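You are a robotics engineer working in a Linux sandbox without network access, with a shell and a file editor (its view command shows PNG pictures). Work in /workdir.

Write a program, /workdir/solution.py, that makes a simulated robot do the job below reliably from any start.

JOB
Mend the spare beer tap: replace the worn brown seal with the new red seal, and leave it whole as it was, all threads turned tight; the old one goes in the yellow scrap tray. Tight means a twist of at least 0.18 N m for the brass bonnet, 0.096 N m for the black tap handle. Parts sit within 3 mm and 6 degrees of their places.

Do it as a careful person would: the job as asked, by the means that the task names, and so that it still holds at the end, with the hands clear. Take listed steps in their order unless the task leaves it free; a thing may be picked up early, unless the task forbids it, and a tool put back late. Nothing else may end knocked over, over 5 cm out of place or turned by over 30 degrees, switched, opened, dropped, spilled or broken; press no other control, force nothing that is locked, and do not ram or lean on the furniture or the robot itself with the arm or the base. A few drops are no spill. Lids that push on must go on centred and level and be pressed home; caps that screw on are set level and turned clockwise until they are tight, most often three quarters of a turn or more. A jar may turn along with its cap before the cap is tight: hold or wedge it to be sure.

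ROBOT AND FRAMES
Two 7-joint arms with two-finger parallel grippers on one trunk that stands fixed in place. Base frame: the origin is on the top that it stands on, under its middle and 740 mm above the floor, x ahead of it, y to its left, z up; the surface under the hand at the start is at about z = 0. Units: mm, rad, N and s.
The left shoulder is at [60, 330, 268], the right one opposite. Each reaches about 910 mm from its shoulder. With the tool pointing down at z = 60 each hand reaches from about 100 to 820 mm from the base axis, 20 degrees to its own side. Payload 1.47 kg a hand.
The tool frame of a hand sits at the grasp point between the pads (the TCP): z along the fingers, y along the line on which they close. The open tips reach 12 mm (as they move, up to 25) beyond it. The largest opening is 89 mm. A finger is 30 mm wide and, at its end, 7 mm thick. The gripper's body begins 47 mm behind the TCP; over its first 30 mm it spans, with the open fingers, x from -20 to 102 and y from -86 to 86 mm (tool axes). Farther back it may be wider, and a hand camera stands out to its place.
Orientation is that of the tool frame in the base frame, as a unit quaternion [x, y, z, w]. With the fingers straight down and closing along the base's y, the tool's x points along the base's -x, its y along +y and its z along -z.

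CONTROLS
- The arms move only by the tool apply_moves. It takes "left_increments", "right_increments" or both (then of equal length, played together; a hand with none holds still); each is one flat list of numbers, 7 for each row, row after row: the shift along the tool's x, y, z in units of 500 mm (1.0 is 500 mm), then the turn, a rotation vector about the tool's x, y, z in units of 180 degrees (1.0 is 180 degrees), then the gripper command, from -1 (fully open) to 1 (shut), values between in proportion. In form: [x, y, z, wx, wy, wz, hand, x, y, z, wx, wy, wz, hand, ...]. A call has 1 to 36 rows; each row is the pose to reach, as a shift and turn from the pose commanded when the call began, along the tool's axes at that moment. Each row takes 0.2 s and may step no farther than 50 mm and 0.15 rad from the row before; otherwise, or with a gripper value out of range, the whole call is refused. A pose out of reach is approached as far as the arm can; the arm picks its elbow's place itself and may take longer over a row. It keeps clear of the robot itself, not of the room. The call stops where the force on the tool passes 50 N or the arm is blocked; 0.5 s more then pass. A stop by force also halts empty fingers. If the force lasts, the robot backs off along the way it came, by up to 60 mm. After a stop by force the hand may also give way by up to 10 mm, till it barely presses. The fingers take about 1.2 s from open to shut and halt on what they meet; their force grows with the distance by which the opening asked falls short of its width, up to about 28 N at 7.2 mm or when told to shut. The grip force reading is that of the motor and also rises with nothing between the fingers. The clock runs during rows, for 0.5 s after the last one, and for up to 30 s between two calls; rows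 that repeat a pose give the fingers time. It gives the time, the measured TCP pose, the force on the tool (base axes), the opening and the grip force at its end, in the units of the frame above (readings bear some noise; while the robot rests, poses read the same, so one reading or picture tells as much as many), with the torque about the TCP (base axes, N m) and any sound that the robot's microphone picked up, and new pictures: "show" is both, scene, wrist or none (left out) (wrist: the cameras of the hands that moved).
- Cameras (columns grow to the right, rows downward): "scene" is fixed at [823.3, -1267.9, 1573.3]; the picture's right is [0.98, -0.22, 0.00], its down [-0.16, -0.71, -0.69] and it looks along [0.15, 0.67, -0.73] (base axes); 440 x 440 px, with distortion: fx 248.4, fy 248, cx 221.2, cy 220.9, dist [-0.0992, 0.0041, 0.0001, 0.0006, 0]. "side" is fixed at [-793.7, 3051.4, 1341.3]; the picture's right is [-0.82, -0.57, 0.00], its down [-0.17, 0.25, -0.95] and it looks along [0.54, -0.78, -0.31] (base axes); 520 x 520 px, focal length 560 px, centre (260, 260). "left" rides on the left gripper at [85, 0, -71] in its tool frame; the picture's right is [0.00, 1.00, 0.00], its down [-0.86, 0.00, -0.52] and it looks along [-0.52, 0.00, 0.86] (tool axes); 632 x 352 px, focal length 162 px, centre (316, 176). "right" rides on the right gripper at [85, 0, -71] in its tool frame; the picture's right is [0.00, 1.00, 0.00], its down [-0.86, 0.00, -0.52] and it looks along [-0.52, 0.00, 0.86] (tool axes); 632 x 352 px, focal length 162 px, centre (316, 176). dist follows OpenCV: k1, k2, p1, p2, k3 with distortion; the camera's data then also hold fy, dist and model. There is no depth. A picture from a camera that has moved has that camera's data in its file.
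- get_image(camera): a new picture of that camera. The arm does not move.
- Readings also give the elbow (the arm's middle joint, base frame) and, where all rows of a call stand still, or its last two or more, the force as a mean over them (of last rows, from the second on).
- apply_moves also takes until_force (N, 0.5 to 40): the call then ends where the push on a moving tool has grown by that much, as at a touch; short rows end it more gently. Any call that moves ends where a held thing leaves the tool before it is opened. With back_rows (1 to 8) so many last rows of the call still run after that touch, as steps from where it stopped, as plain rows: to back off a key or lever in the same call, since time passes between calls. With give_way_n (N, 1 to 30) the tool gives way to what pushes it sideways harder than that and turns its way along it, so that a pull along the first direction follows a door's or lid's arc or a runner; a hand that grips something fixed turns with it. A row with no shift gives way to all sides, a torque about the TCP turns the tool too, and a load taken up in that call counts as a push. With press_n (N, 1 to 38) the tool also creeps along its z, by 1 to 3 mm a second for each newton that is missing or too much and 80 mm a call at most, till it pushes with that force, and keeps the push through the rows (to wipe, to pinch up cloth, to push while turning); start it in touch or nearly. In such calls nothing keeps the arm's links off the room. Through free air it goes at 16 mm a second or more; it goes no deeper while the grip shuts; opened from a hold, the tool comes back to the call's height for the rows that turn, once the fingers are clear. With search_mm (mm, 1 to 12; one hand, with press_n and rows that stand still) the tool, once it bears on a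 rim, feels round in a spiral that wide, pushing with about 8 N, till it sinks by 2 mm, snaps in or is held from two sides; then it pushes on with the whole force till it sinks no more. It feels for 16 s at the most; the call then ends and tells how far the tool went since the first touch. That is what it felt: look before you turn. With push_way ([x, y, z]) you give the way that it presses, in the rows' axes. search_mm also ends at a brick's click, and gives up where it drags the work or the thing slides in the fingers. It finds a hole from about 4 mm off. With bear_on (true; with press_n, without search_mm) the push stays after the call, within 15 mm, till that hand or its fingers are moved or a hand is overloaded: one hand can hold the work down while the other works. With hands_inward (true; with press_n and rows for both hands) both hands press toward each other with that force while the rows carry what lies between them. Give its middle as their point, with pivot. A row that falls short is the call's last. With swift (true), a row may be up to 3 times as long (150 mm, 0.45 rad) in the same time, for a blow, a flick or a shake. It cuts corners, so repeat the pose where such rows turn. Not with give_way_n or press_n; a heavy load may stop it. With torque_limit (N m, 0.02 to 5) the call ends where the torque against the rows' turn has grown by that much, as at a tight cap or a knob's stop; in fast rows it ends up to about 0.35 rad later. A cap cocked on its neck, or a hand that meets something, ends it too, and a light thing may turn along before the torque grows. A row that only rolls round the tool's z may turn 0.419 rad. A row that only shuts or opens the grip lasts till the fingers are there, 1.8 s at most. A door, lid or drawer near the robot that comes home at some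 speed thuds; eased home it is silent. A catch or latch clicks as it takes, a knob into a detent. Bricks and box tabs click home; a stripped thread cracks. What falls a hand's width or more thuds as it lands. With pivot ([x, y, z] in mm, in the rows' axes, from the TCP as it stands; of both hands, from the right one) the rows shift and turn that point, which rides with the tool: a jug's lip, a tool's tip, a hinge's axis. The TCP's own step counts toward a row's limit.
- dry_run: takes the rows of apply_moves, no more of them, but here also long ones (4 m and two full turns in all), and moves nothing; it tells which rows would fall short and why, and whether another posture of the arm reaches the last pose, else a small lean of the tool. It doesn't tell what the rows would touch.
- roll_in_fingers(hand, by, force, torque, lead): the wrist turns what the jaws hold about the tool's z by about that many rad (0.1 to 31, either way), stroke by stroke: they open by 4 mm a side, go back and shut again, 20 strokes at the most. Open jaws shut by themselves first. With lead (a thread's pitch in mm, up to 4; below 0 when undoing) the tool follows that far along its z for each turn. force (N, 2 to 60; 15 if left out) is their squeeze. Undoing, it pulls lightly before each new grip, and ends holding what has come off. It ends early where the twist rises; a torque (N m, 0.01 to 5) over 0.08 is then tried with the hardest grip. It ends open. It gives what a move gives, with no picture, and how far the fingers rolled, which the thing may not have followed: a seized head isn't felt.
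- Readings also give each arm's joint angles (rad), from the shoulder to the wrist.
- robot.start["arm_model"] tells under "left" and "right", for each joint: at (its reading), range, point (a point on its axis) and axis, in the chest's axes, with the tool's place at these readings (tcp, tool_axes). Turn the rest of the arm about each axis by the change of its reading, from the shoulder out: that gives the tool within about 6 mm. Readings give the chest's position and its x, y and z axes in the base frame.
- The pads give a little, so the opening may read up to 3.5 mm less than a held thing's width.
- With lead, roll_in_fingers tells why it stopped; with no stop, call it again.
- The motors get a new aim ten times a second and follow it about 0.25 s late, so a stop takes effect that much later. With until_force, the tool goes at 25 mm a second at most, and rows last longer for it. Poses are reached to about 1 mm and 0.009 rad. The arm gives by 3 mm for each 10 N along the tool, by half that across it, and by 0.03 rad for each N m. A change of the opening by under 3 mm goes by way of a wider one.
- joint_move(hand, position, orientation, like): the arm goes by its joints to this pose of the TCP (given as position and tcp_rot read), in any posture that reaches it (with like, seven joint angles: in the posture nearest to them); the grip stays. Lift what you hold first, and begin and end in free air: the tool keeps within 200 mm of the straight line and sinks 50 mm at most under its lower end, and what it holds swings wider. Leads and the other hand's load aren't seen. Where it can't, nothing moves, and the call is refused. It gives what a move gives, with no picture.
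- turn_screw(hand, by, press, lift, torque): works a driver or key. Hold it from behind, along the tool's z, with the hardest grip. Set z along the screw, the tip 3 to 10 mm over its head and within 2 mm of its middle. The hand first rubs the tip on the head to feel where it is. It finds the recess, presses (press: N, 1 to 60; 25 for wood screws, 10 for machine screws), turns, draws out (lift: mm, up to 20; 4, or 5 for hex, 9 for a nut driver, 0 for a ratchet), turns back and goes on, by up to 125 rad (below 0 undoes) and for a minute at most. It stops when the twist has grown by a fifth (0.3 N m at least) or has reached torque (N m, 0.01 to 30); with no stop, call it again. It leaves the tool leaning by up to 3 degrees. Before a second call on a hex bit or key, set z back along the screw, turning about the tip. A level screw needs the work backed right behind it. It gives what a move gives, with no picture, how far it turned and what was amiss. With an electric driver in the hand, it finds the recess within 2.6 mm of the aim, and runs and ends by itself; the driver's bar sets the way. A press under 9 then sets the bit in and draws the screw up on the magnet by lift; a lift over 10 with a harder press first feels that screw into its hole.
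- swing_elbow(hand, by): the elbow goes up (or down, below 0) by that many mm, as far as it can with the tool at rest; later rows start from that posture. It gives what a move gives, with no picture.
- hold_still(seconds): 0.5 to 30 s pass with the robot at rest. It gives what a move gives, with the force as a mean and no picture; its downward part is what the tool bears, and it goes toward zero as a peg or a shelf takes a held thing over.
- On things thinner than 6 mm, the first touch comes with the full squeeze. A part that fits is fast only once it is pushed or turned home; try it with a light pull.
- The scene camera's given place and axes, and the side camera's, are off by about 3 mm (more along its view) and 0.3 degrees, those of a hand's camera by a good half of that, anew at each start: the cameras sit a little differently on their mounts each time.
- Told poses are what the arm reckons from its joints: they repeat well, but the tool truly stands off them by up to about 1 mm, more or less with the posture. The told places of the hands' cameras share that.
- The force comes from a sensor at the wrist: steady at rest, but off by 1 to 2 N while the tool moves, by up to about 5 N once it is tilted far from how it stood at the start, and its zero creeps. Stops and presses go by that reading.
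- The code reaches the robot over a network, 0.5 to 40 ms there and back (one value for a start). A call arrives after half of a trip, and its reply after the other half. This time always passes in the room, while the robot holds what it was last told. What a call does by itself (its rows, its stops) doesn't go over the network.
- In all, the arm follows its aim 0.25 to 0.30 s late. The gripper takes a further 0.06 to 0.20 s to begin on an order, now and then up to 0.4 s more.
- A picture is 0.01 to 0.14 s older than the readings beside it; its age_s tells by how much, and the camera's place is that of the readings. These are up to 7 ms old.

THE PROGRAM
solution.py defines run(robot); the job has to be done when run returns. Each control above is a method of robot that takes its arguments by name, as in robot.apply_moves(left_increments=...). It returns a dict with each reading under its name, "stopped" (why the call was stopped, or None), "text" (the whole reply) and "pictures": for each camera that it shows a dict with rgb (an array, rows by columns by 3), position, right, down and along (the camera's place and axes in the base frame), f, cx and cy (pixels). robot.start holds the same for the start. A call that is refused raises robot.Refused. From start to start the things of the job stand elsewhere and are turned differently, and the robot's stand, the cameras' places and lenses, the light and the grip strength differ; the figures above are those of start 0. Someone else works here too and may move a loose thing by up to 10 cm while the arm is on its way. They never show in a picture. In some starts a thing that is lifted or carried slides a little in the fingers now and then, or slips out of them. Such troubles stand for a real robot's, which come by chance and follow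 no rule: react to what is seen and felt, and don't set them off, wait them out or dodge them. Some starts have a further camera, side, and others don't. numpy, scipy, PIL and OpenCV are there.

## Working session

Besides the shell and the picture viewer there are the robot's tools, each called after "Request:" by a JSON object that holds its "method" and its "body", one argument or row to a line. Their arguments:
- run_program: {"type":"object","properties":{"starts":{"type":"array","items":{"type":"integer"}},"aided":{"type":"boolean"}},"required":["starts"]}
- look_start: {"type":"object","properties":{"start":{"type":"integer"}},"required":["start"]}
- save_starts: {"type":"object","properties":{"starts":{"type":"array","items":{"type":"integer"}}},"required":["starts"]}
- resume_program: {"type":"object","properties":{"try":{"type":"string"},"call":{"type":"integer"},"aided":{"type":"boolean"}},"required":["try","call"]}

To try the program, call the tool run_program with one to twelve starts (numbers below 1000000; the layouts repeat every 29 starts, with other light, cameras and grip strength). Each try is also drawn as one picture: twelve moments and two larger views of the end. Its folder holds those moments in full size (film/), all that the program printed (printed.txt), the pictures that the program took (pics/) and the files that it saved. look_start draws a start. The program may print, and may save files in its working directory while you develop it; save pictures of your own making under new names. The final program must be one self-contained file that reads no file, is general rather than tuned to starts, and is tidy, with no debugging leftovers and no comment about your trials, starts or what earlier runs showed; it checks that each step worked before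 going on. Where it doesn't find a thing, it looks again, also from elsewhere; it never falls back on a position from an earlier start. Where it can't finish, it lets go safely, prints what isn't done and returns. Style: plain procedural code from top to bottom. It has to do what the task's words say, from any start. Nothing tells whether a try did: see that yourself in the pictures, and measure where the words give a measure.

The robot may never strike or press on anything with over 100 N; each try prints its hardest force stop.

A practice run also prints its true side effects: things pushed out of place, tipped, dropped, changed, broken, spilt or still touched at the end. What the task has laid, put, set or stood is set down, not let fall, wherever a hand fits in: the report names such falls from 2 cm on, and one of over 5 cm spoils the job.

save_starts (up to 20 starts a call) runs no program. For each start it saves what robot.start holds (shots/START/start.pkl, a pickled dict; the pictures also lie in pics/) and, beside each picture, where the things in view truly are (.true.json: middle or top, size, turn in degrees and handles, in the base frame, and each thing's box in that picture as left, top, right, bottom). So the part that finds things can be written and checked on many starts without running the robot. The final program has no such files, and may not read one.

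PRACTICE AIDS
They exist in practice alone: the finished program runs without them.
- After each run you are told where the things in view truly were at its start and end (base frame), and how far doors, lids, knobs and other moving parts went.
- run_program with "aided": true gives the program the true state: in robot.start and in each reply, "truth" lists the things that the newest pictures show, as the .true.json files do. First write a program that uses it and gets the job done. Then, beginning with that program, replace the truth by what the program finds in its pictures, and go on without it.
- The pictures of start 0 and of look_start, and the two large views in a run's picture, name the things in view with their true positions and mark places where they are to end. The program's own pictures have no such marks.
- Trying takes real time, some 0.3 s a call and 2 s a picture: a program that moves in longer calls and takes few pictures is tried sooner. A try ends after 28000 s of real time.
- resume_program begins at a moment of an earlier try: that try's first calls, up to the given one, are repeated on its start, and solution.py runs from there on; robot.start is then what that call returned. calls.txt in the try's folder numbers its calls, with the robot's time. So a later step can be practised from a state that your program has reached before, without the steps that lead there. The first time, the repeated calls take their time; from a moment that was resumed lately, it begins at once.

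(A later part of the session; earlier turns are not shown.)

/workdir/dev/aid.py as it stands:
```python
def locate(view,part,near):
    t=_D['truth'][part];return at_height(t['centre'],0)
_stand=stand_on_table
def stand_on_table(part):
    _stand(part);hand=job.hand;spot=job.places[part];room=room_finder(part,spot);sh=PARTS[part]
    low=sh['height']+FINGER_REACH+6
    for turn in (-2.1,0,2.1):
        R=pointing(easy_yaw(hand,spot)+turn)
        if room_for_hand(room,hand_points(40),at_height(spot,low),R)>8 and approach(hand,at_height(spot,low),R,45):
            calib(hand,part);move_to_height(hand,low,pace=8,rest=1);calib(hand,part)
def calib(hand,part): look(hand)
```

```bash
cd /workdir; ls runs | tail -20; cat dev/mk.sh; grep -n "stopped in row" -B25 -A8 runs/041_start149/trace.txt | cut -c1-220 | head -120
```

```text
033_start128
034_start120
035_start120
036_start120
037_start120
038_start120
039_start120
040_start120
041_start141
041_start142
041_start143
041_start144
041_start145
041_start146
041_start147
041_start148
041_start149
041_start150
041_start155
041_start162
#!/bin/bash
cd /workdir
case $1 in
 aid) cat src/*.py dev/aid.py dev/trace.py > solution.py;;
 dev) cat src/*.py $2 dev/trace.py > solution.py;;
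 final) cat src/*.py > solution.py;;
esac
python3 -c "import ast;ast.parse(open('solution.py').read())" && wc -l solution.py
122-120 215.0 r bonnet:take_off/unscrew/grip_anew [280.1, -9.4, 131.1] e 0.0 92.9 F [0.7, -0.1, 0.2] Mz -0.01 op 46.9 0.1  
123-121 216.9 r bonnet:grip_anew/shut_on/set_jaws [279.9, -9.8, 131.6] e 0.1 93.0 F [0.0, 0.3, -0.3] Mz 0.01 op 32.9 27.7  
124-122 224.4 r bonnet:take_off/unscrew [279.8, -9.6, 132.7] e 0.0 18.1 F [0.0, 0.2, -0.2] Mz -0.01 op 32.9 28.0  
125-123 225.6 r bonnet:take_off/unscrew/comes_away [279.8, -9.6, 132.7] e 0.0 17.9 F [2.2, 2.9, -6.5] Mz 0.0 op 32.9 27.9  
126-124 226.3 r bonnet:take_off/unscrew/comes_away [279.8, -9.6, 132.7] e 0.0 17.9 F [-0.2, -0.1, -0.1] Mz 0.01 op 32.9 27.5  
127-125 227.8 r bonnet:grip_anew/release/set_jaws [279.8, -9.6, 132.6] e 0.0 17.9 F [0.3, -0.2, -0.1] Mz 0.0 op 45.8 0.1  
128-126 230.9 r bonnet:take_off/unscrew/grip_anew [279.7, -9.3, 132.2] e -0.2 92.9 F [0.4, 0.1, -0.2] Mz -0.01 op 45.8 0.0  
129-127 232.3 r bonnet:grip_anew/shut_on/set_jaws [279.9, -9.4, 132.2] e -0.1 93.0 F [-1.8, 0.2, 0.2] Mz 0.0 op 33.6 28.2  
130-128 239.8 r bonnet:take_off/unscrew [280.1, -9.7, 133.3] e -0.1 18.1 F [0.6, 0.2, 0.1] Mz 0.01 op 33.6 27.5  
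131-129 240.9 r bonnet:take_off/unscrew/comes_away [280.1, -9.7, 133.3] e -0.1 17.9 F [1.6, 1.9, -5.6] Mz 0.02 op 33.6 28.3  
132-130 241.7 r bonnet:take_off/unscrew/comes_away [280.1, -9.7, 133.3] e -0.1 17.9 F [0.0, -0.5, -0.1] Mz 0.02 op 33.6 28.5  
133-131 242.8 r bonnet:grip_anew/release/set_jaws [280.1, -9.6, 133.3] e -0.1 17.9 F [0.2, 0.1, -0.4] Mz -0.01 op 46.9 0.1  
134-132 245.9 r bonnet:take_off/unscrew/grip_anew [280.2, -9.8, 132.7] e 0.0 92.8 F [0.7, -0.1, 0.0] Mz -0.01 op 46.9 0.0  
135-133 247.3 r bonnet:grip_anew/shut_on/set_jaws [280.0, -9.9, 132.6] e 0.0 92.9 F [-1.6, 0.2, 0.3] Mz 0.0 op 32.9 27.8  
136-134 254.8 r bonnet:take_off/unscrew [280.1, -9.7, 133.6] e 0.1 17.9 F [0.2, 0.6, -0.8] Mz 0.0 op 32.9 28.3  
137-135 255.9 r bonnet:take_off/unscrew/comes_away [280.1, -10.2, 135.5] e 0.1 17.9 F [0.3, 0.2, -1.0] Mz -0.01 op 32.9 28.3  
138-136 258.1 r bonnet:take_off/lift_off_stem/draw_out [280.6, -9.7, 158.8] e -0.0 17.9 F [0.6, -0.8, 0.0] Mz 0.0 op 10.1 28.4 TOUCH 
139-##### Trying again: the bonnet slipped out of the fingers.
140-137 259.3 r None:free_hands/release/set_jaws [280.6, -9.7, 158.8] e -0.0 17.9 F [0.4, 0.0, -0.4] Mz 0.0 op 23.4 0.0  
141-138 260.8 r None:free_hands/withdraw [280.2, -10.0, 290.8] e -0.0 17.9 F [0.4, 0.3, -0.2] Mz 0.01 op 23.4 0.0  
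142-139 261.9 r bonnet:regain_from_stem/lower_round/set_jaws [280.4, -10.2, 289.7] e -0.0 17.9 F [0.1, 0.1, 0.0] Mz 0.0 op 45.5 0.0  
143-140 265.4 r bonnet:travel/swing_to/joint_move [280.2, -9.2, 289.9] e -0.1 -124.5 F [0.1, 0.3, 0.2] Mz -0.01 op 45.5 0.0  
144-141 266.7 r bonnet:regain_from_stem/lower_round/go_over_tap [280.6, -9.5, 289.4] e -0.1 179.7 F [-0.1, 0.2, 0.0] Mz 0.0 op 45.5 0.0  
145-142 268.3 r bonnet:regain_from_stem/lower_round/go_over_tap [280.0, -10.2, 199.2] e -0.1 179.9 F [0.1, -0.2, 0.4] Mz 0.0 op 45.5 0.0  
146-143 271.4 r bonnet:regain_from_stem/lower_round [280.4, -9.6, 152.4] e -0.1 179.9 F [-0.2, -0.4, -0.1] Mz -0.01 op 45.5 0.0  
147:144 272.8 r bonnet:regain_from_stem/shut_on/set_jaws [281.6, -9.6, 157.6] e 0.0 179.8 F [0.2, -0.4, 1.5] Mz -0.01 op 10.1 27.8 stopped in row 1 (right hand): the force on the tool passed its limit at 50 N (the readin
148-145 274.3 r bonnet:regain_from_stem/shut_on/set_jaws [281.6, -9.6, 157.6] e 0.0 179.8 F [0.5, 0.6, 0.3] Mz -0.04 op 10.1 28.1  
149:##### Trying again: stopped in row 1 (right hand): the force on the tool passed its limit at 50 N (the readings are from after the stop); the commanded pose is now the measured one.
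150-146 275.4 r None:free_hands/release/set_jaws [281.5, -9.7, 157.6] e 0.0 179.8 F [0.2, -0.4, 0.2] Mz 0.0 op 22.8 0.0  
151-147 276.9 r None:free_hands/withdraw [281.3, -10.0, 289.7] e 0.0 179.8 F [-0.2, 0.1, 0.1] Mz -0.01 op 22.8 0.0  
152-148 278.3 r bonnet:regain_from_stem/lower_round/set_jaws [281.3, -9.9, 289.8] e 0.0 179.8 F [0.2, 0.3, 0.1] Mz 0.0 op 45.5 0.0  
153-149 280.0 r bonnet:travel/swing_to/joint_move [280.2, -9.9, 289.5] e -0.0 -124.5 F [-0.1, 0.1, -0.1] Mz -0.02 op 45.5 0.0  
154-150 281.4 r bonnet:regain_from_stem/lower_round/go_over_tap [280.1, -9.5, 289.0] e 0.0 179.9 F [0.6, 0.0, -0.5] Mz 0.01 op 45.5 0.0  
155-151 282.9 r bonnet:regain_from_stem/lower_round/go_over_tap [280.2, -9.5, 199.4] e -0.0 -179.8 F [0.3, 0.0, -0.2] Mz 0.0 op 45.5 0.1  
156-152 286.0 r bonnet:regain_from_stem/lower_round [280.5, -9.8, 152.3] e -0.1 -179.8 F [-0.1, 0.1, -0.1] Mz -0.01 op 45.5 0.0  
157-153 287.4 r bonnet:regain_from_stem/shut_on/set_jaws [281.8, -9.7, 157.5] e 0.1 -179.9 F [-0.7, -4.6, 10.3] Mz 0.0 op 10.1 28.0  
--
305-292 515.4 r washer:pick_up/pick_up/draw_out [246.8, 120.4, 86.8] e -0.0 -120.3 F [0.1, 0.6, -0.2] Mz -0.02 op 22.4 27.5  
306-293 516.4 r washer:travel/swing_to/withdraw [248.0, 119.1, 116.5] e -0.0 -120.3 F [0.2, 0.1, -0.2] Mz -0.01 op 22.4 27.8  
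307-294 518.1 r washer:travel/swing_to/withdraw [247.6, 118.2, 289.9] e -0.1 -120.3 F [0.0, 0.4, -0.7] Mz -0.02 op 22.4 28.2  
308-295 519.4 r washer:travel/swing_to/joint_move [280.5, -9.6, 290.1] e 0.1 -124.3 F [0.3, 0.3, -0.7] Mz 0.0 op 22.4 28.1  
309-296 520.7 r washer:put_on/go_over_tap [280.1, -9.7, 290.0] e 0.1 -179.7 F [-0.4, 0.4, 0.2] Mz -0.01 op 22.4 28.1  
310-297 522.4 r washer:put_on/go_over_tap [280.4, -9.5, 190.0] e 0.1 -179.8 F [-0.9, -0.1, 0.2] Mz -0.01 op 22.4 27.8  
311-298 523.2 r washer:put_on/lower_onto_stem [280.0, -9.7, 191.8] e 0.1 -179.8 F [0.0, -0.5, 0.0] Mz -0.02 op 22.4 28.0  
312-299 530.4 r washer:put_on/lower_onto_stem/lower_load [279.9, -9.8, 142.5] e 0.1 -179.8 F [-0.5, 0.1, 1.0] Mz 0.0 op 22.4 27.9 TOUCH 
313-300 531.5 r washer:put_on/release/set_jaws [279.8, -9.9, 142.5] e 0.1 -179.8 F [-0.4, 0.6, 0.4] Mz 0.0 op 35.3 0.1  
314-301 533.0 r washer:put_on [280.3, -9.4, 188.1] e 0.1 -179.8 F [-0.4, -0.1, 0.3] Mz -0.02 op 35.3 0.1  
315-302 534.3 r None:free_hands/withdraw [280.1, -10.0, 290.5] e 0.1 -179.8 F [-0.1, 0.3, -0.2] Mz -0.01 op 35.3 0.1  
316-303 535.5 r bonnet:reach_for/come_near/set_jaws [280.3, -9.5, 290.4] e 0.1 -179.8 F [0.0, -0.3, -0.4] Mz -0.01 op 46.5 0.0  
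317-304 537.1 r bonnet:travel/swing_to/joint_move [300.4, -149.3, 290.8] e 0.1 119.9 F [-0.1, 0.3, -0.2] Mz -0.01 op 46.5 0.0  
318-305 DRY bonnet:come_near/approach/in_reach every row is in reach
319-306 538.6 r bonnet:reach_for/come_near/approach [300.7, -148.9, 150.6] e 0.3 120.3 F [-0.3, 0.1, -0.3] Mz -0.01 op 46.5 0.0  
320-307 540.3 r bonnet:reach_for/come_near/approach [300.5, -148.6, 120.2] e 0.2 120.3 F [-0.2, 0.9, 0.0] Mz -0.01 op 46.5 0.1  
321-308 542.3 r bonnet:reach_for/come_near/approach [300.0, -148.5, 90.2] e 0.2 120.3 F [0.0, 0.3, 0.4] Mz -0.01 op 46.5 0.1  
322-309 PIC r bonnet:pick_up/reach_for/look true [300.0, -149.0, 14.0] yaw -82.0 tilt 0 in tool [ 0.2  0.4 76.2]
323-   SPOT bonnet (array([ 300.18, -148.98,   13.5 ]), array([0., 0., 1.])) true ([300.0, -149.0, 14.0], 0)
324-310 544.6 r bonnet:pick_up/pick_up/reach_for [300.7, -148.9, 57.8] e 0.2 120.3 F [0.0, 0.4, 0.2] Mz 0.0 op 46.5 0.1  
325-311 PIC r bonnet:pick_up/reach_for/look true [300.0, -149.0, 14.0] yaw -82.0 tilt 0 in tool [-0.4  0.7 43.8]
326-   SPOT bonnet (array([ 299.72, -148.73,   13.5 ]), array([0., 0., 1.])) true ([300.0, -149.0, 14.0], 0)
327-312 545.6 r bonnet:pick_up/pick_up/reach_for [299.7, -149.0, 57.8] e 0.2 120.3 F [0.2, 0.3, 0.3] Mz -0.01 op 46.5 0.0  
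328-313 549.1 r bonnet:pick_up/pick_up/reach_for [300.1, -149.0, 29.7] e 0.2 120.3 F [0.0, 0.0, 0.0] Mz 0.0 op 46.5 0.0  
329-314 550.5 r bonnet:pick_up/shut_on/set_jaws [300.0, -149.1, 29.7] e 0.2 120.3 F [0.0, 0.3, 0.4] Mz -0.01 op 33.2 28.2  
330:315 553.8 r bonnet:pick_up/pick_up/draw_out [299.7, -148.6, 80.5] e 0.0 120.1 F [0.1, 0.2, 0.4] Mz -0.02 op 0.0 23.2 stopped in row 15 (right hand): the held thing left the tool; the commanded pose is now the measure
331-316 555.3 r bonnet:pick_up/pick_up/draw_out [299.8, -148.6, 80.6] e 0.0 120.1 F [-0.1, 0.0, 0.0] Mz -0.01 op 0.0 22.0  
332-##### Trying again: the bonnet slipped out of the fingers.
333-317 556.5 r None:free_hands/release/set_jaws [299.8, -148.6, 80.6] e 0.0 120.1 F [-0.5, 0.1, 0.5] Mz -0.02 op 12.9 0.0  
334-318 557.4 r None:free_hands/withdraw [299.8, -149.2, 120.3] e -0.0 120.1 F [-0.2, 0.0, 0.0] Mz -0.01 op 12.9 0.1  
335-319 559.1 r None:free_hands/withdraw [299.4, -149.7, 290.0] e -0.0 120.1 F [0.2, -0.2, 0.3] Mz -0.01 op 12.9 0.0  
336-   SPOT bonnet None true ([300.0, -149.0, 14.0], 0)
337-320 560.6 r bonnet:travel/swing_to/joint_move [299.9, -148.5, 310.0] e -0.2 85.4 F [0.0, 0.6, 0.0] Mz -0.01 op 12.9 0.0  
338-321 PIC r bonnet:search/look_round/look true [306.0, -140.0, 14.0] yaw -73.0 tilt 0 in tool [ -8.1  -5.4 296. ]
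```

```bash
cd /workdir; wc -l src/*; cat src/10_head.py src/20_arm.py
```

```text
   90 src/10_head.py
  307 src/20_arm.py
  127 src/30_see.py
   95 src/35_fit.py
  240 src/40_map.py
  211 src/50_find.py
  489 src/70_work.py
 1559 total
"""Mend the spare beer tap.

The tap's stem carries, from the bottom up, a seal, a white washer, the brass
bonnet and the black handle. One hand takes them off and stands them on the
table, lays the worn seal in the scrap tray, and builds the stack up again on
the new seal. Lengths are in mm, angles in rad, places in the base frame.
"""
from collections import namedtuple
from functools import partial
from itertools import groupby, islice, product
from types import SimpleNamespace

import cv2
import numpy as np
from scipy import ndimage, optimize
from scipy.spatial.transform import Rotation

HANDS = ("right", "left")
UP = np.array([0.0, 0.0, 1.0])
FULL_OPENING = 88.7
FINGER_REACH = 25.0         # from the TCP to the finger tips
FINGER_ROOM = 13.0          # the jaws open this much wider than a part
WALL_JAWS = 13.0            # their opening round a ring's wall
TIP_CLEARANCE = 1.6         # of the finger tips over the table
AMPLE_ROOM = 5.0            # round the hand, by the map
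SCANT_ROOM = -4.0           # the map makes things a little larger than they are
TRAVEL_HEIGHT = 290.0
SWING_HEIGHT = 400.0        # for wide swings of an arm, and for standing aside
SWING_REACH = 430.0
ARM_ROOM = 180.0            # the least between a wrist and the other arm's upright
LEANS = (0.0, 0.35, -0.35, 0.6, -0.6, 0.75, -0.82, -0.97)    # below 0, the hand's camera is uppermost
EASY_LEANS = (-0.55, 0.6)
YAWS = np.radians(np.arange(0, 360, 15))

PITCH = 1.5                 # of both threads
THREAD_LENGTH = 4.5
STROKE = np.radians(285)    # one turn of the wrist between two grips
STEM_TOP = 147.0
PLATE_TOP = 5.0
TRAY_SIZE = (120.0, 90.0, 26.0)
TRAY_FLOOR = 4.0

# grip: height of the TCP over the part's foot; slide: how far it may slide and still be held;
# waist: where along it a toppled part is gripped; rests: (tilt, height of the waist) in which it
# can lie on the table; settle: from how much more tilt it falls into such a rest;
# seat: height of its foot on the tap; perches: heights at which it may hang loosely on the stem;
# twist: what makes its thread tight (N m); outline: (height, radius) from the foot up;
# bores: radii of the holes in its foot and its top; likeness: how much of the outline must be seen.
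RING = dict(width=22.0, height=8.0, grip=26.6, slide=7.0,
            waist=4.0, rests=[(0.0, 4.0), (np.pi / 2, 11.0)], settle=0.7,
            outline=[(0, 11.2), (8, 11.2)], bores=(5.4, 5.4), likeness=0.75)
PARTS = {
    "handle": dict(width=26.7, height=96.0, grip=78.0, slide=32.0,
                   waist=66.0, rests=[(0.0, 66.0), (1.505, 13.0)], settle=0.0,
                   seat=138.0, perches=[142.5], twist=0.096,
                   outline=[(15, 8.5), (28, 8.5), (57, 12.3), (74, 13.2), (86, 12.6), (93.4, 10.5)],
                   bores=(0.0, 0.0), likeness=0.62),
    "bonnet": dict(width=33.0, height=27.0, grip=30.0, slide=14.0,
                   waist=14.0, rests=[(0.0, 14.0), (np.pi / 2, 16.5), (np.pi, 13.5)], settle=0.35,
                   seat=100.8, perches=[123.0, 105.5], twist=0.18,
                   outline=[(0, 16.3), (20.4, 16.6), (27.5, 13.4)], bores=(12.6, 6.0), likeness=0.7),
    "washer": dict(RING, seat=116.0, perches=[138.0, 127.0, 116.0]),
    "worn seal": dict(RING, seat=108.0, perches=[138.0, 123.0, 108.0]),
    "new seal": dict(RING, seat=108.0, perches=[138.0, 123.0, 108.0]),
}

CELL = 4.0                  # of the map of the table
MAP_X = np.arange(0.0, 720.0, CELL)
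MAP_Y = np.arange(-900.0, 900.0, CELL)
MAP_LEVELS = np.array([0.0, 12.0, 21.0, 30.0, 50.0, 70.0, 100.0, 140.0, 190.0])
TALLEST = 270.0
LOW_THINGS = {"table": 0.0, "new seal": 8.0, "peg board": 20.0, "tray": TRAY_SIZE[2]}

Pose = namedtuple("Pose", "foot upward")    # of a part: the middle of its underside, and its axis

job = SimpleNamespace()     # all that is known of the robot and the table


class Unfinished(Exception):
    """The job cannot go on."""


class Setback(Exception):
    """A step went wrong in a way that allows another try."""


class OutOfReach(Setback):
    """An arm fell short of its aim."""


# ---------------------------------------------------------------- the arms

def first(items):
    return items[0]


def at_height(place, height):
    return np.array([place[0], place[1], height], float)


def apart(one, another):
    """Distance as seen from above."""
    return np.linalg.norm(np.asarray(one)[..., :2] - np.asarray(another)[..., :2], axis=-1)


def wrapped(angle):
    return (angle + np.pi) % (2 * np.pi) - np.pi


def pointing(yaw, lean=0.0):
    """Fingers down, leant about the line on which they close, then turned about the vertical."""
    return Rotation.from_euler("ZY", [yaw, np.pi - lean])


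def heading(direction):
    return np.arctan2(direction[1], direction[0])


def compass(count):
    """So many level directions, evenly spread."""
    angles = np.linspace(0, 2 * np.pi, count, endpoint=False)
    return np.c_[np.cos(angles), np.sin(angles), np.zeros(count)]


def other(hand):
    return HANDS[1 - HANDS.index(hand)]


def shoulder(hand):
    return job.arms[hand]["point"][0]


def easy_yaw(hand, place):
    """The yaw at which the wrist is in the middle of its range."""
    return heading(shoulder(hand)[:2] - place[:2])


def arm_chain(hand, joints):
    """Tool position and axes, and each joint's point and axis, at these joint angles."""
    arm = job.arms[hand]
    turn, shift = np.eye(3), job.chest
    points, axes = [], []
    for point, axis, change in zip(arm["point"], arm["axis"], joints - arm["at"]):
        points.append(turn @ point + shift)
        axes.append(turn @ axis)
        step = cv2.Rodrigues(axes[-1] * change)[0]
        turn, shift = step @ turn, step @ (shift - points[-1]) + points[-1]
    return turn @ arm["tcp"] + shift, turn @ arm["tool_axes"].T, np.array(points), np.array(axes)


def posture(hand, position, rotation):
    """Elbow-up joint angles for a pose, well within the joints' ranges, or None."""
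    arm = job.arms[hand]
    joints = np.array([heading(position - shoulder(hand)) * arm["axis"][0][2], -0.1, 0, 2.2, 0, 1.04, 0])
    moving = [0, 1, 3, 4, 5, 6]
    for _ in range(30):
        tcp, tool_axes, points, axes = arm_chain(hand, joints)
        turn = Rotation.from_matrix(rotation.as_matrix() @ tool_axes.T).as_rotvec()
        miss = np.r_[(position - tcp) / 300, turn]
        if np.abs(miss).max() < 2e-3:
            joints[6] = wrapped(joints[6])
            spare = np.minimum(joints - arm["range"][:, 0], arm["range"][:, 1] - joints)
            easy = spare.min() > 0.1 and spare[6] > 0.3 and joints[3] > 0.8 and joints[5] > 0.15
            return joints if easy else None
        jacobian = np.c_[np.cross(axes, tcp - points) / 300, axes][moving].T
        step = np.linalg.solve(jacobian.T @ jacobian + 1e-3 * np.eye(6), jacobian.T @ miss)
        joints[moving] += step / max(1.0, np.abs(step[:5]).max() / 0.3)
    return None


def measured(hand):
    return np.array(job.reading[hand + "_position"], float), Rotation.from_quat(job.reading[hand + "_tcp_rot"])


def tcp_height(hand):
    return job.reading[hand + "_position"][2]


def opening(hand):
    return job.reading[hand + "_opening"]


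def lose(part, place):
    """Note that a part is gone and has to be looked for, at this place first."""
    job.load = None
    job.on_tap.discard(part)
    job.places[part] = Pose(at_height(place, 0), UP)
    job.missing.add(part)
    job.dropped.add(part)


def check_outcome(trouble, kind=Setback):
    """Raise a Setback if the carried part has left the fingers, or the last move met with this trouble."""
    load = job.load
    if trouble or load and job.reading[load.hand + "_finger_force"] < 10:
        job.reading = job.robot.hold_still(seconds=1.0)
    if load and opening(load.hand) < load.width - 6:
        lose(load.part, measured(load.hand)[0])
        raise Setback(f"the {load.part} slipped out of the fingers")
    if trouble:
        raise kind(trouble)


def rolled_since(rotation, hand):
    """How far the hand has rolled clockwise from this orientation."""
    return ((rotation.inv() * measured(hand)[1]).as_rotvec()[2] + 0.5) % (2 * np.pi) - 0.5


def move(hand, position=None, roll=0.0, pace=40.0, roll_pace=0.145, rest=0, **options):
    """Go straight to a position while rolling about the tool's z, by so much a row.

    Returns whether a limit among the options (until_force, torque_limit) ended the move.
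    """
    start, rotation = job.aims[hand]
    way = np.zeros(3) if position is None else position - start
    steps = int(np.clip(np.ceil(max(np.linalg.norm(way) / pace, abs(roll) / roll_pace)), 1, 36 - rest))
    whole = np.r_[rotation.inv().apply(way) / 500, 0, 0, roll / np.pi]
    shares = np.minimum(np.arange(1, steps + rest + 1) / steps, 1)
    rows = np.c_[np.outer(shares, whole), np.full(len(shares), job.grips[hand])]
    job.reading = job.robot.apply_moves(**{hand + "_increments": rows.ravel().tolist()}, **options)

    stop = job.reading["stopped"] or ""
    touched, twisted = "as much as was asked" in stop, "torque grew" in stop
    trouble, kind = "" if touched or twisted else stop, Setback
    if "out of reach" in job.reading["text"]:
        trouble, kind = f"the {hand} hand could not reach", OutOfReach
    if touched:
        gone = measured(hand)[0] - start
        way = way * (gone @ way) / max(way @ way, 1e-9)
        if np.linalg.norm(gone - way) > 0.9:    # the hand has given way to the side
            way = gone
    if twisted:
        way, roll = way * rolled_since(rotation, hand) / roll, rolled_since(rotation, hand)
    turned = rotation * Rotation.from_rotvec(roll * UP)
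    pivot = options.get("pivot", np.zeros(3))
    job.aims[hand] = measured(hand) if trouble else (start + way + rotation.apply(pivot) - turned.apply(pivot), turned)
    check_outcome(trouble, kind)
    return touched or twisted


def move_to_height(hand, height, **how):
    return move(hand, at_height(job.aims[hand][0], height), **how)


def rise(hand, by, **how):
    return move(hand, job.aims[hand][0] + by * UP, **how)


def lower_load(height):
    """Lower the carrying hand till its load rests on something. Returns how far over this height that is."""
    hand, over = job.load.hand, np.inf
    while move_to_height(hand, height - 8, pace=1.3, until_force=3):
        before, over = over, tcp_height(hand) - height
        if over < 1.5 or before - over < 0.7:
            break
        rise(hand, 1.5)
    return tcp_height(hand) - height


def draw_out(hand, position):
    """Go slowly to a position, a little more firmly each time that the load rubs. Returns whether it got there."""
    return not all(move(hand, position, pace=4, until_force=force) for force in (8, 10, 14, 18))


def set_jaws(hand, width):
    job.grips[hand] = float(np.clip(1 - 2 * width / FULL_OPENING, -1, 1))
    move(hand)
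    if opening(hand) < width - 2:
        move(hand, rest=2)


def shut_on(hand, part):
    """Shut the jaws and tell whether they met something as wide as this part."""
    width = PARTS[part]["width"]
    set_jaws(hand, 0)
    if opening(hand) > width + 2:
        move(hand, rest=2)
    return width - 3.5 < opening(hand) < width + 2


def hold(hand, part, pose):
    """Note that the hand has gripped a part at this pose, and how the part lies in the tool frame."""
    position, rotation = job.aims[hand]
    job.load = SimpleNamespace(hand=hand, part=part, width=opening(hand),
                               foot=rotation.inv().apply(pose.foot - position), upward=rotation.inv().apply(pose.upward))
    job.places.pop(part, None)
    job.sightings.pop(part, None)
    job.missing.discard(part)


def release(hand):
    job.load = None
    if job.grips[hand] == 1:
        set_jaws(hand, opening(hand) + FINGER_ROOM)


def over_table(place):
    return at_height(place, max(place[2], TRAVEL_HEIGHT))


def withdraw(hand):
    """Back out the way the hand came, then go up to the height for travelling, sidling to where the arm can."""
    if hand in job.ways_out:
        move(hand, job.ways_out.pop(hand), pace=20)
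    try:
        if job.aims[hand][0][2] < TRAVEL_HEIGHT - 5:
            move_to_height(hand, TRAVEL_HEIGHT, pace=30)
    except OutOfReach:
        easier = at_height(shoulder(hand) + [350, 0, 0] - job.aims[hand][0], 0)
        move(hand, job.aims[hand][0] + 25 * easier / np.linalg.norm(easier), pace=5, until_force=4)
        raise


def joint_move(hand, position, rotation, joints):
    """Go to a pose in the posture nearest to these joint angles. Returns whether the arm found a way."""
    try:
        job.reading = job.robot.joint_move(hand=hand, position=position.tolist(),
                                           orientation=rotation.as_quat().tolist(), like=joints.tolist())
    except job.robot.Refused:
        return False
    job.aims[hand] = measured(hand) if job.reading["stopped"] else (position, rotation)
    check_outcome(job.reading["stopped"])
    return True


def stations(hand, position, joints, least_legs):
    """(position, rotation, joint angles) that split a swing into legs which neither bow out far nor dip."""
    start = np.array(job.reading[hand + "_joint angles"])
    bow = arm_chain(hand, (start + joints) / 2)[0] - (measured(hand)[0] + position) / 2
    legs = int(np.ceil(np.sqrt(max(np.linalg.norm(bow[:2]) / 80, -bow[2] / 10, least_legs ** 2))))
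    for station in np.linspace(start, joints, legs + 1)[1:-1]:
        tcp, tool_axes, _, _ = arm_chain(hand, station)
        drawn_in = shoulder(hand) + (tcp - shoulder(hand)) * min(1, SWING_REACH / apart(tcp, shoulder(hand)))
        yield at_height(drawn_in, SWING_HEIGHT), Rotation.from_matrix(tool_axes), station


def swing_to(hand, position, rotation):
    """Go by the joints to a pose high over the table. Returns whether the arm could."""
    joints = posture(hand, position, rotation)
    if joints is None:
        return False
    withdraw(hand)
    for least_legs in (1, 3):
        for station in stations(hand, position, joints, least_legs):
            joint_move(hand, *station)
        if joint_move(hand, position, rotation, joints):
            return True
    return False


def stand_aside(hand):
    """Take a hand out of the other one's way, to its own side."""
    for reach in (420, 320):
        place = at_height(shoulder(hand) + [100, np.sign(shoulder(hand)[1]) * reach, 0], SWING_HEIGHT)
        if hand not in job.aside and swing_to(hand, place, pointing(easy_yaw(hand, place))):
            job.aside.add(hand)


def lead_in(position, rotation):
    """The point from which the hand goes along its fingers to a low position."""
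    return position - 90 * rotation.apply(UP)


def has_posture_for(hand, position, rotation):
    """Whether an arm can take up a low pose, and those on its way down to it."""
    entry = lead_in(position, rotation)
    if apart(position - 250 * rotation.apply(UP), shoulder(other(hand))) < ARM_ROOM:
        return False
    return all(posture(hand, point, rotation) is not None for point in (position, entry, over_table(entry)))


def travel(hand, place, rotation):
    """Go over the table to above a place. Returns whether the arm could."""
    stand_aside(other(hand))
    job.aside.discard(hand)
    return swing_to(hand, over_table(place), rotation)


def in_reach(hand, waypoints):
    start, rotation = job.aims[hand]
    rows = [np.r_[rotation.inv().apply(point - start) / 500, 0, 0, 0, job.grips[hand]] for point in waypoints]
    return "every row is in reach" in job.robot.dry_run(**{hand + "_increments": np.ravel(rows).tolist()})["text"]


def approach(hand, position, rotation, short):
    """Come to so far short of a pose on the table, minding a touch. Returns whether the way was free."""
    entry = lead_in(position, rotation)
    if travel(hand, entry, rotation) and in_reach(hand, [entry, position, entry, job.aims[hand][0]]):
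        move_to_height(hand, max(entry[2], 150), pace=30)
        if not move(hand, entry, pace=5, until_force=4):
            job.ways_out[hand] = entry
            if not move(hand, position - short * rotation.apply(UP), pace=5, rest=1, until_force=4):
                return True
    job.mishaps.append((position, rotation))
    return False
```

```bash
cd /workdir; cat src/70_work.py
```

```text
# ---------------------------------------------------------------- parts on the table

def hand_for(part):
    """The hand that is to bring a part from the table to where it belongs."""
    return job.tray_hand if part == "worn seal" else job.hand


def set_down(place, ground, least_room, leeway):
    """Put the carried part down on a bare place of the table or the tray. Returns whether that could be done.

    The part may come to bear by leeway higher than its sliding in the fingers accounts for.
    """
    hand, part = job.load.hand, job.load.part
    for position, rotation, pose in islice(ways_to_set_down(place, least_room), 3):
        over = position + (PARTS[part]["slide"] + 7) * UP
        if not approach(hand, over, rotation, 45):
            continue
        if ground_share(look(hand), place, (6, 12, 18, 24), ground) < 0.75:
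            return False
        if move(hand, over, pace=5, rest=1, until_force=4):
            return False
        if not -6 < lower_load(position[2]) < PARTS[part]["slide"] + leeway:
            return False
        release(hand)
        job.places[part] = pose
        move(hand, job.aims[hand][0] - 55 * rotation.apply(UP), pace=12, rest=1)
        return True
    return False


def check_standing(hand, part):
    """Make sure that a part which the hand has just let go of stands upright where it was put."""
    pose = spot_part([look(hand)], part)
    if pose is None or apart(waist_of(part, pose), waist_of(part, job.places[part])) > 25:
        job.missing.add(part)
        job.dropped.add(part)
        raise Setback(f"the {part} is not where it was put")
    job.places[part] = pose
    if pose.upward[2] < 0.5:
        raise Setback(f"the {part} does not stand upright yet")
    job.dropped.discard(part)


def stand_on_table():
    hand, part = job.load.hand, job.load.part
    for tried, spot in enumerate(islice(free_spots(part, {hand, hand_for(part)}), 16)):
        if set_down(spot, "table", AMPLE_ROOM, 3 + 2 * tried):
            return check_standing(hand, part)
    lower_load(0)
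    release(hand)
    raise Unfinished(f"there is no free spot for the {part}")


def lay_in_tray():
    hand, part = job.load.hand, job.load.part
    if not set_down(job.tray.middle, "tray", SCANT_ROOM, 3):
        find_tray(job.tray.middle)
        if not set_down(job.tray.middle, "tray", SCANT_ROOM, 3):
            job.tray_hand = other(hand)
            raise Setback(f"the {hand} hand could not get into the scrap tray")
    check_standing(hand, part)


def missed(part, words):
    """Note that a hand has come for a part in vain, so that the part is looked for again."""
    job.misses.append((part, waist_of(part, job.places[part])))
    job.sightings.pop(part, None)
    job.missing.add(part)
    return Setback(words) if len(job.misses) < 14 else Unfinished(words)


def come_near(part, choices, jaws):
    """Bring whichever hand has room for it, open, to a little short of one of these grips. Returns hand and position.

    After a miss the hand also ventures, by feel, where the map leaves it less room.
    """
    hands = [hand_for(part), other(hand_for(part))]
    least_room = SCANT_ROOM * min(1 + misses_at(part, waist_of(part, job.places[part])), 3)
    for hand, position, rotation in islice(ways_to_reach(part, hands, choices, least_room, jaws), 12):
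        withdraw(hand)
        set_jaws(hand, jaws)
        if approach(hand, position, rotation, 60):
            return hand, position
    raise missed(part, f"no hand could get at the {part}")


def reach_for(part, choices, jaws):
    """Bring a hand to one of these grips, looking at the part again on the way down. Returns that hand."""
    shape = PARTS[part]
    hand, position = come_near(part, choices, jaws)
    rotation = job.aims[hand][1]
    fingers = rotation.apply(UP)
    for _ in range(2 if jaws > WALL_JAWS else 1):   # narrow jaws hide the part from closer by
        pose = spot_part([look(hand)], part)
        if pose is None:
            raise missed(part, f"the {part} is not to be seen where it was")
        last, job.places[part] = job.places[part], pose
        shift = waist_of(part, pose) - waist_of(part, last)
        askew = abs(rotation.inv().apply(pose.upward)[1]) > 0.35 or pose.upward @ last.upward < 0.7
        if askew or np.linalg.norm(shift) > 12:
            raise Setback(f"the {part} does not lie as it was last seen")
        position = position + shift
        plain = pose.upward[2] > 0.5 and fingers[2] < -0.99
        short = shape["height"] - shape["grip"] + FINGER_REACH + 6 if plain else 45
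        if move(hand, position - short * fingers, pace=5, rest=1, until_force=4):
            raise missed(part, f"the hand met something on its way to the {part}")
    if move(hand, position, pace=2, rest=1, until_force=2.5):
        if np.linalg.norm(job.aims[hand][0] - position) > 0.6 * shape["slide"]:
            raise missed(part, f"the fingers met something beside the {part}")
        rise(hand, 0.8)
    return hand


def draw_into_open(part):
    """Take a flat ring by its wall and draw it along, just over the table, to where there is room to grip it."""
    hand = reach_for(part, wall_grips(part), WALL_JAWS)
    start, rotation = job.aims[hand]
    rise(hand, -5, pace=0.7, until_force=1.5)
    set_jaws(hand, 0)
    if not 2 < opening(hand) < 8:
        raise missed(part, f"the fingers missed the {part}'s wall")
    rise(hand, 2.5)
    move(hand, job.aims[hand][0] + way_back(rotation), pace=3, until_force=4)
    place = job.places[part].foot + job.aims[hand][0] - start
    job.places[part] = Pose(at_height(place, floor_under(place)), UP)
    rise(hand, -9, pace=0.7, until_force=1.5)
    set_jaws(hand, WALL_JAWS)
    rise(hand, 7)


def is_hemmed_in(part):
    """Whether a part is a flat ring that no hand has ample room to grip."""
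    pose = job.places[part]
    flat_ring = "twist" not in PARTS[part] and pose.upward[2] > 0.5
    return flat_ring and not any(ways_to_reach(part, HANDS, grips(part, pose), AMPLE_ROOM))


def pick_up(part):
    """Take a part from the table. At every other try, a hemmed-in ring is first drawn into the open."""
    if part in job.missing:
        find_part(part)
    if misses_at(part, job.places[part].foot) % 2 and is_hemmed_in(part):
        draw_into_open(part)
    hand = reach_for(part, grips(part, job.places[part]), PARTS[part]["width"] + FINGER_ROOM)
    pose, (position, rotation) = job.places[part], job.aims[hand]
    if not shut_on(hand, part):
        raise missed(part, f"the fingers missed the {part}")
    hold(hand, part, pose)
    if not draw_out(hand, position - 60 * rotation.apply(UP)):
        move(hand, position, pace=5, until_force=3)
        release(hand)
        job.places[part] = pose
        raise missed(part, f"the {part} caught on something as it was lifted")


def check_tray():
    """Make sure that the worn seal lies in the scrap tray."""
    find_tray(job.tray.middle)
    find_part("worn seal")
    if tray_depth(job.places["worn seal"].foot) < 5:
        pick_up("worn seal")
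        lay_in_tray()


# ---------------------------------------------------------------- parts on the tap

def go_over_tap(height, turn):
    """Bring the working hand down the stem's axis to a height, turned clockwise from the wrist's middle."""
    hand = job.hand
    if not travel(hand, at_height(job.axis, height), pointing(easy_yaw(hand, job.axis))):
        raise Unfinished("the tap is out of reach")
    if turn:
        move(hand, roll=turn, roll_pace=0.3)
    move_to_height(hand, height, pace=25, rest=1)


def side_on_turn():
    """The least turn from the wrist's middle at which the fingers stand to either side of the tap's body."""
    return wrapped(2 * (easy_yaw(job.hand, job.axis) - heading(job.to_column))) / 2


def lower_round(part, height, turn=0.0):
    """Lower the open fingers round a part whose foot is at this height on the stem."""
    hand, shape = job.hand, PARTS[part]
    withdraw(hand)
    set_jaws(hand, shape["width"] + FINGER_ROOM)
    go_over_tap(height + shape["height"] + FINGER_REACH + 25, turn)
    if move_to_height(hand, height + shape["grip"], pace=4, rest=1, until_force=4):
        raise Setback(f"the fingers met something on their way round the {part}")


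def grip_anew(part, roll, height=None):
    """Open, roll the wrist about the stem's axis and grip the part on the tap again, at this height if given.

    Returns the twist that the wrist read while the fingers were open.
    """
    hand = job.hand
    release(hand)
    position = at_height(job.axis, height or job.aims[hand][0][2])
    if np.linalg.norm(position - job.aims[hand][0]) > 0.05:
        move(hand, position)
    if roll:
        move(hand, roll=roll, roll_pace=0.4)
    zero = job.reading[hand + "_moment"][2]
    if not shut_on(hand, part):
        lose(part, job.axis)
        raise Setback(f"the {part} is not at its place on the tap")
    return zero


def feel_axis():
    """Find the stem's axis by feel: gripping the screwed-on handle draws the hand to its middle."""
    lower_round("handle", PARTS["handle"]["seat"])
    closings, offsets = [], []
    for roll in (0, np.pi / 2, -np.pi, np.pi / 2):
        grip_anew("handle", roll)
        position, rotation = measured(job.hand)
        closings.append(rotation.apply([0, 1, 0])[:2])
        offsets.append(closings[-1] @ position[:2])
        job.axis = job.axis + np.linalg.lstsq(closings, offsets - np.dot(closings, job.axis), rcond=0.1)[0]


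def align_camera(hand):
    """Learn how the camera sits on a hand from six views of the screwed-on bonnet."""
    pose = Pose(at_height(job.axis, PARTS["bonnet"]["seat"]), UP)
    if not travel(hand, pose.foot, pointing(easy_yaw(hand, job.axis) + 2.1)):
        return
    set_jaws(hand, 60)
    equations, errors = [0.1 * np.eye(3, 5)], [np.zeros(3)]
    for height, roll in ((215, 0), (215, 2.1), (215, 2.1), (155, 0), (155, -2.1), (155, -2.1)):
        move_to_height(hand, height, roll=roll, pace=15, roll_pace=0.4, rest=1)
        view = look(hand)
        ray = pose.foot + 22 * UP - view.position
        seeming_shift = (np.outer(ray / ray[2], UP) - np.eye(3))[:2] @ view.tool[1].as_matrix()
        equations.append(np.c_[seeming_shift, np.eye(2)])
        errors.append(best_fit(edge_match, view, "bonnet", pose, 8, (0.5, 0.1))[1].foot[:2] - job.axis)
    equations, errors = np.concatenate(equations), np.concatenate(errors)
    fit = optimize.least_squares(lambda guess: equations @ guess - errors, np.zeros(5), loss="soft_l1", f_scale=0.3)
    if np.median(np.abs(fit.fun)) > 0.6:
        raise Setback("the views of the bonnet do not agree")
    job.camera_shifts[hand] += fit.x[:3]


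def align_cameras():
    align_camera(other(job.hand))
    align_camera(job.hand)


def comes_away():
    """Pull lightly at what the working hand grips. If it is fast, ease off again."""
    hand = job.hand
    before = tcp_height(hand)
    move_to_height(hand, before + 3, pace=1.5, rest=1)
    if tcp_height(hand) - before > 1.4:
        return True
    move_to_height(hand, before)
    return False


def unscrew(part):
    lower_round(part, PARTS[part]["seat"])
    for stroke in range(9):
        grip_anew(part, STROKE if stroke else STROKE / 2)
        rise(job.hand, PITCH * STROKE / (2 * np.pi), roll=-STROKE)
        if comes_away():
            return
    raise Unfinished(f"the {part} does not come off")


def lift_off_stem(part):
    """Draw the gripped part up and off the stem."""
    hand, shape = job.hand, PARTS[part]
    hold(hand, part, Pose(job.aims[hand][0] - shape["grip"] * UP, UP))
    job.on_tap.discard(part)
    if not draw_out(hand, at_height(job.aims[hand][0], STEM_TOP + shape["grip"] + 12)):
        release(hand)
        job.on_tap.add(part)
        raise Setback(f"the {part} sticks on the stem")


def take_off(part):
    """Take the topmost part off the tap."""
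    if "twist" in PARTS[part]:
        unscrew(part)
    else:
        lower_round(part, PARTS[part]["seat"], side_on_turn())
        grip_anew(part, 0)
    lift_off_stem(part)


def regain_from_stem(part):
    """Feel whether a part that was lost over the tap has come down on the stem, and take it if so."""
    if part not in job.missing & job.dropped or apart(job.places[part].foot, job.axis) > 25:
        return False
    for height in PARTS[part]["perches"]:
        lower_round(part, height, side_on_turn())
        if shut_on(job.hand, part):
            lift_off_stem(part)
            return True
        release(job.hand)
    return False


def feel_slide():
    """How far the carried bonnet or handle has slid in the fingers, by touching its rim down on the stem's top."""
    hand, shape = job.hand, PARTS[job.load.part]
    start, rotation = job.aims[hand]
    move(hand, start + rotation.apply([0, shape["outline"][0][1] - 2, 0]))
    slide = lower_load(STEM_TOP + shape["grip"])
    rise(hand, 2)
    return max(slide, 0)


def lower_onto_stem(height):
    """Lower the carried part over the stem till the TCP is at this height.

    Where the part catches, the hand feels round the lowest place so far, or in widening circles while
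    the part stands flat on the stem's top. A part that goes no lower may have slid in the fingers.
    """
    hand, part = job.hand, job.load.part
    shape = PARTS[part]
    centre, rotation = job.aims[hand]
    slide = feel_slide() if "twist" in shape else shape["slide"]
    overs, places, radius = [], [], 0.0
    while len(overs) < 36:
        for nudge in -radius * compass(1 + round(3.3 * radius)):
            move(hand, at_height(centre + rotation.apply(nudge), job.aims[hand][0][2] + 2))
            overs.append(lower_load(height))
            places.append(measured(hand)[0])
            if -4 < overs[-1] < slide + 1:
                return
            if overs[-1] < min(overs[:-1], default=0) - 0.8:
                break
        if np.ptp(overs) < 0.9 and tcp_height(hand) > STEM_TOP + shape["grip"] - 1:
            radius += 1.5
        else:
            centre, radius = places[np.argmin(overs)], 0.9
    move(hand, at_height(centre, job.aims[hand][0][2] + 2))
    if not -4 < lower_load(height) < shape["slide"] + 1:
        lift_off_stem(part)
        job.dropped.add(part)
        raise Setback(f"the {part} does not go down the stem")


def tighten(part, zero):
    """Turn a seated part on in small steps till the wrist, at rest, feels it bear twice the twist asked for."""
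    hand, twist = job.hand, PARTS[part]["twist"]
    borne = [0.0]
    while len(borne) < 70 and sum(torque > 2 * twist for torque in borne) < 2:
        move(hand, roll=0.04 if borne[-1] < 1.2 * twist else 0.01 if borne[-1] < 2 * twist else 0.0)
        borne.append(job.reading[hand + "_moment"][2] - zero)
    proven = sorted(borne)[-2]
    if proven < 1.2 * twist:
        raise Setback(f"the {part} does not get tight")
    print(f"The {part} is tight: it bore {proven:.2f} N m.")


def screw_on(part):
    """Screw the carried part home from the mouth of its thread."""
    hand, shape = job.hand, PARTS[part]
    turns = 0.0
    rise(hand, -1.2)
    for _ in range(8):
        position, rotation = job.aims[hand]
        pivot = rotation.inv().apply(at_height(job.axis, position[2]) - position)
        seated = rise(hand, -PITCH * STROKE / (2 * np.pi), roll=STROKE, pivot=pivot.tolist(),
                      torque_limit=0.85 * shape["twist"])
        stroke = rolled_since(rotation, hand)
        turns += stroke / (2 * np.pi)
        if job.load:
            rise(hand, 1.2)
            if comes_away():
                lift_off_stem(part)
                raise Setback(f"the {part}'s thread did not take")
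            job.on_tap.add(part)
        zero = grip_anew(part, -stroke, shape["seat"] + shape["grip"] + max(THREAD_LENGTH - PITCH * turns, 0))
        if seated and turns > THREAD_LENGTH / PITCH - 0.5:
            return tighten(part, zero)
    raise Setback(f"the {part} does not screw home")


def put_on():
    """Put the carried part on the tap."""
    hand, part = job.load.hand, job.load.part
    shape = PARTS[part]
    if hand != job.hand or job.load.upward[2] > -0.99:
        raise Setback(f"the {part} needs a better grip for the tap")
    threaded = "twist" in shape
    go_over_tap(STEM_TOP + shape["grip"] + shape["slide"] + 9, -STROKE / 2 if threaded else side_on_turn())
    lower_onto_stem(shape["seat"] + shape["grip"] + THREAD_LENGTH * threaded)
    if threaded:
        screw_on(part)
    release(hand)
    job.on_tap.add(part)
    rise(hand, 45, pace=12)


# ---------------------------------------------------------------- the job

def carry(part, deliver):
    """Get a part from wherever it is and deliver it."""
    if part in job.on_tap:
        take_off(part)
    elif not regain_from_stem(part):
        pick_up(part)
    deliver()


def scrap_worn_seal():
    """Lay the worn seal in the scrap tray, unless it is in there already and the fingers cannot get at it."""
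    if not any(part == "worn seal" and tray_depth(place) > 5 for part, place in job.misses):
        carry("worn seal", lay_in_tray)


def free_hands():
    """Stand a carried part on the table, let go of anything else and draw both hands up."""
    if job.load:
        stand_on_table()
    for hand in HANDS:
        release(hand)
        withdraw(hand)


def clear_hands():
    for hand in HANDS:
        stand_aside(hand)


def persist(step, *arguments):
    """Do a step, beginning it again with free hands after each setback."""
    for _ in range(40):
        try:
            free_hands()
            return step(*arguments)
        except (Setback, job.robot.Refused) as setback:
            print(f"Trying again: {setback}.")
            job.mishaps += job.aims.values()
    raise Unfinished("there were too many setbacks")


def begin(robot):
    job.robot, job.reading = robot, robot.start
    job.arms = {hand: {key: np.array(value) for key, value in robot.start["arm_model"][hand].items()}
                for hand in HANDS}
    job.chest = np.array(robot.start["chest position"], float)
    job.aims = {hand: measured(hand) for hand in HANDS}     # the poses last commanded
    job.grips = {hand: float(np.clip(1 - 2 * opening(hand) / FULL_OPENING, -1, 1)) for hand in HANDS}
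    job.ways_out = {}           # where a hand that is down at the table came in
    job.aside = set()           # hands that stand out of the way
    job.load = None             # the part that is being carried
    job.camera_shifts = {hand: np.zeros(3) for hand in HANDS}
    job.table_colours = {}
    job.heights = np.full((len(MAP_X), len(MAP_Y)), TALLEST)
    job.on_tap = {"worn seal", "washer", "bonnet", "handle"}
    job.places = {}             # the last known poses of the parts that lie about
    job.missing = set()         # parts that have to be looked for
    job.dropped = set()         # parts that may have toppled
    job.sightings = {}          # the views of each part since it last moved
    job.misses = []             # where a hand has come for a part in vain
    job.mishaps = []            # the hands' poses at each setback


def run(robot):
    begin(robot)
    steps = [
        ("find the tap, the scrap tray and the new seal", survey),
        ("feel for the tap's axis", feel_axis),
        ("take off the handle", carry, "handle", stand_on_table),
        ("align the hands' cameras", align_cameras),
        ("take off the bonnet", carry, "bonnet", stand_on_table),
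        ("take off the washer", carry, "washer", stand_on_table),
        ("lay the worn seal in the scrap tray", scrap_worn_seal),
        ("put on the new seal", carry, "new seal", put_on),
        ("put the washer back", carry, "washer", put_on),
        ("screw the bonnet tight", carry, "bonnet", put_on),
        ("screw the handle tight", carry, "handle", put_on),
        ("check that the worn seal is in the scrap tray", check_tray),
    ]
    try:
        while steps:
            persist(*steps[0][1:])
            steps.pop(0)
        print("The tap is mended.")
    except Unfinished as reason:
        print(f"Stopped, because {reason}. Not done: {'; '.join(step[0] for step in steps)}.")
    try:
        persist(clear_hands)
    except Unfinished as reason:
        print(f"The hands are not clear, because {reason}.")
```

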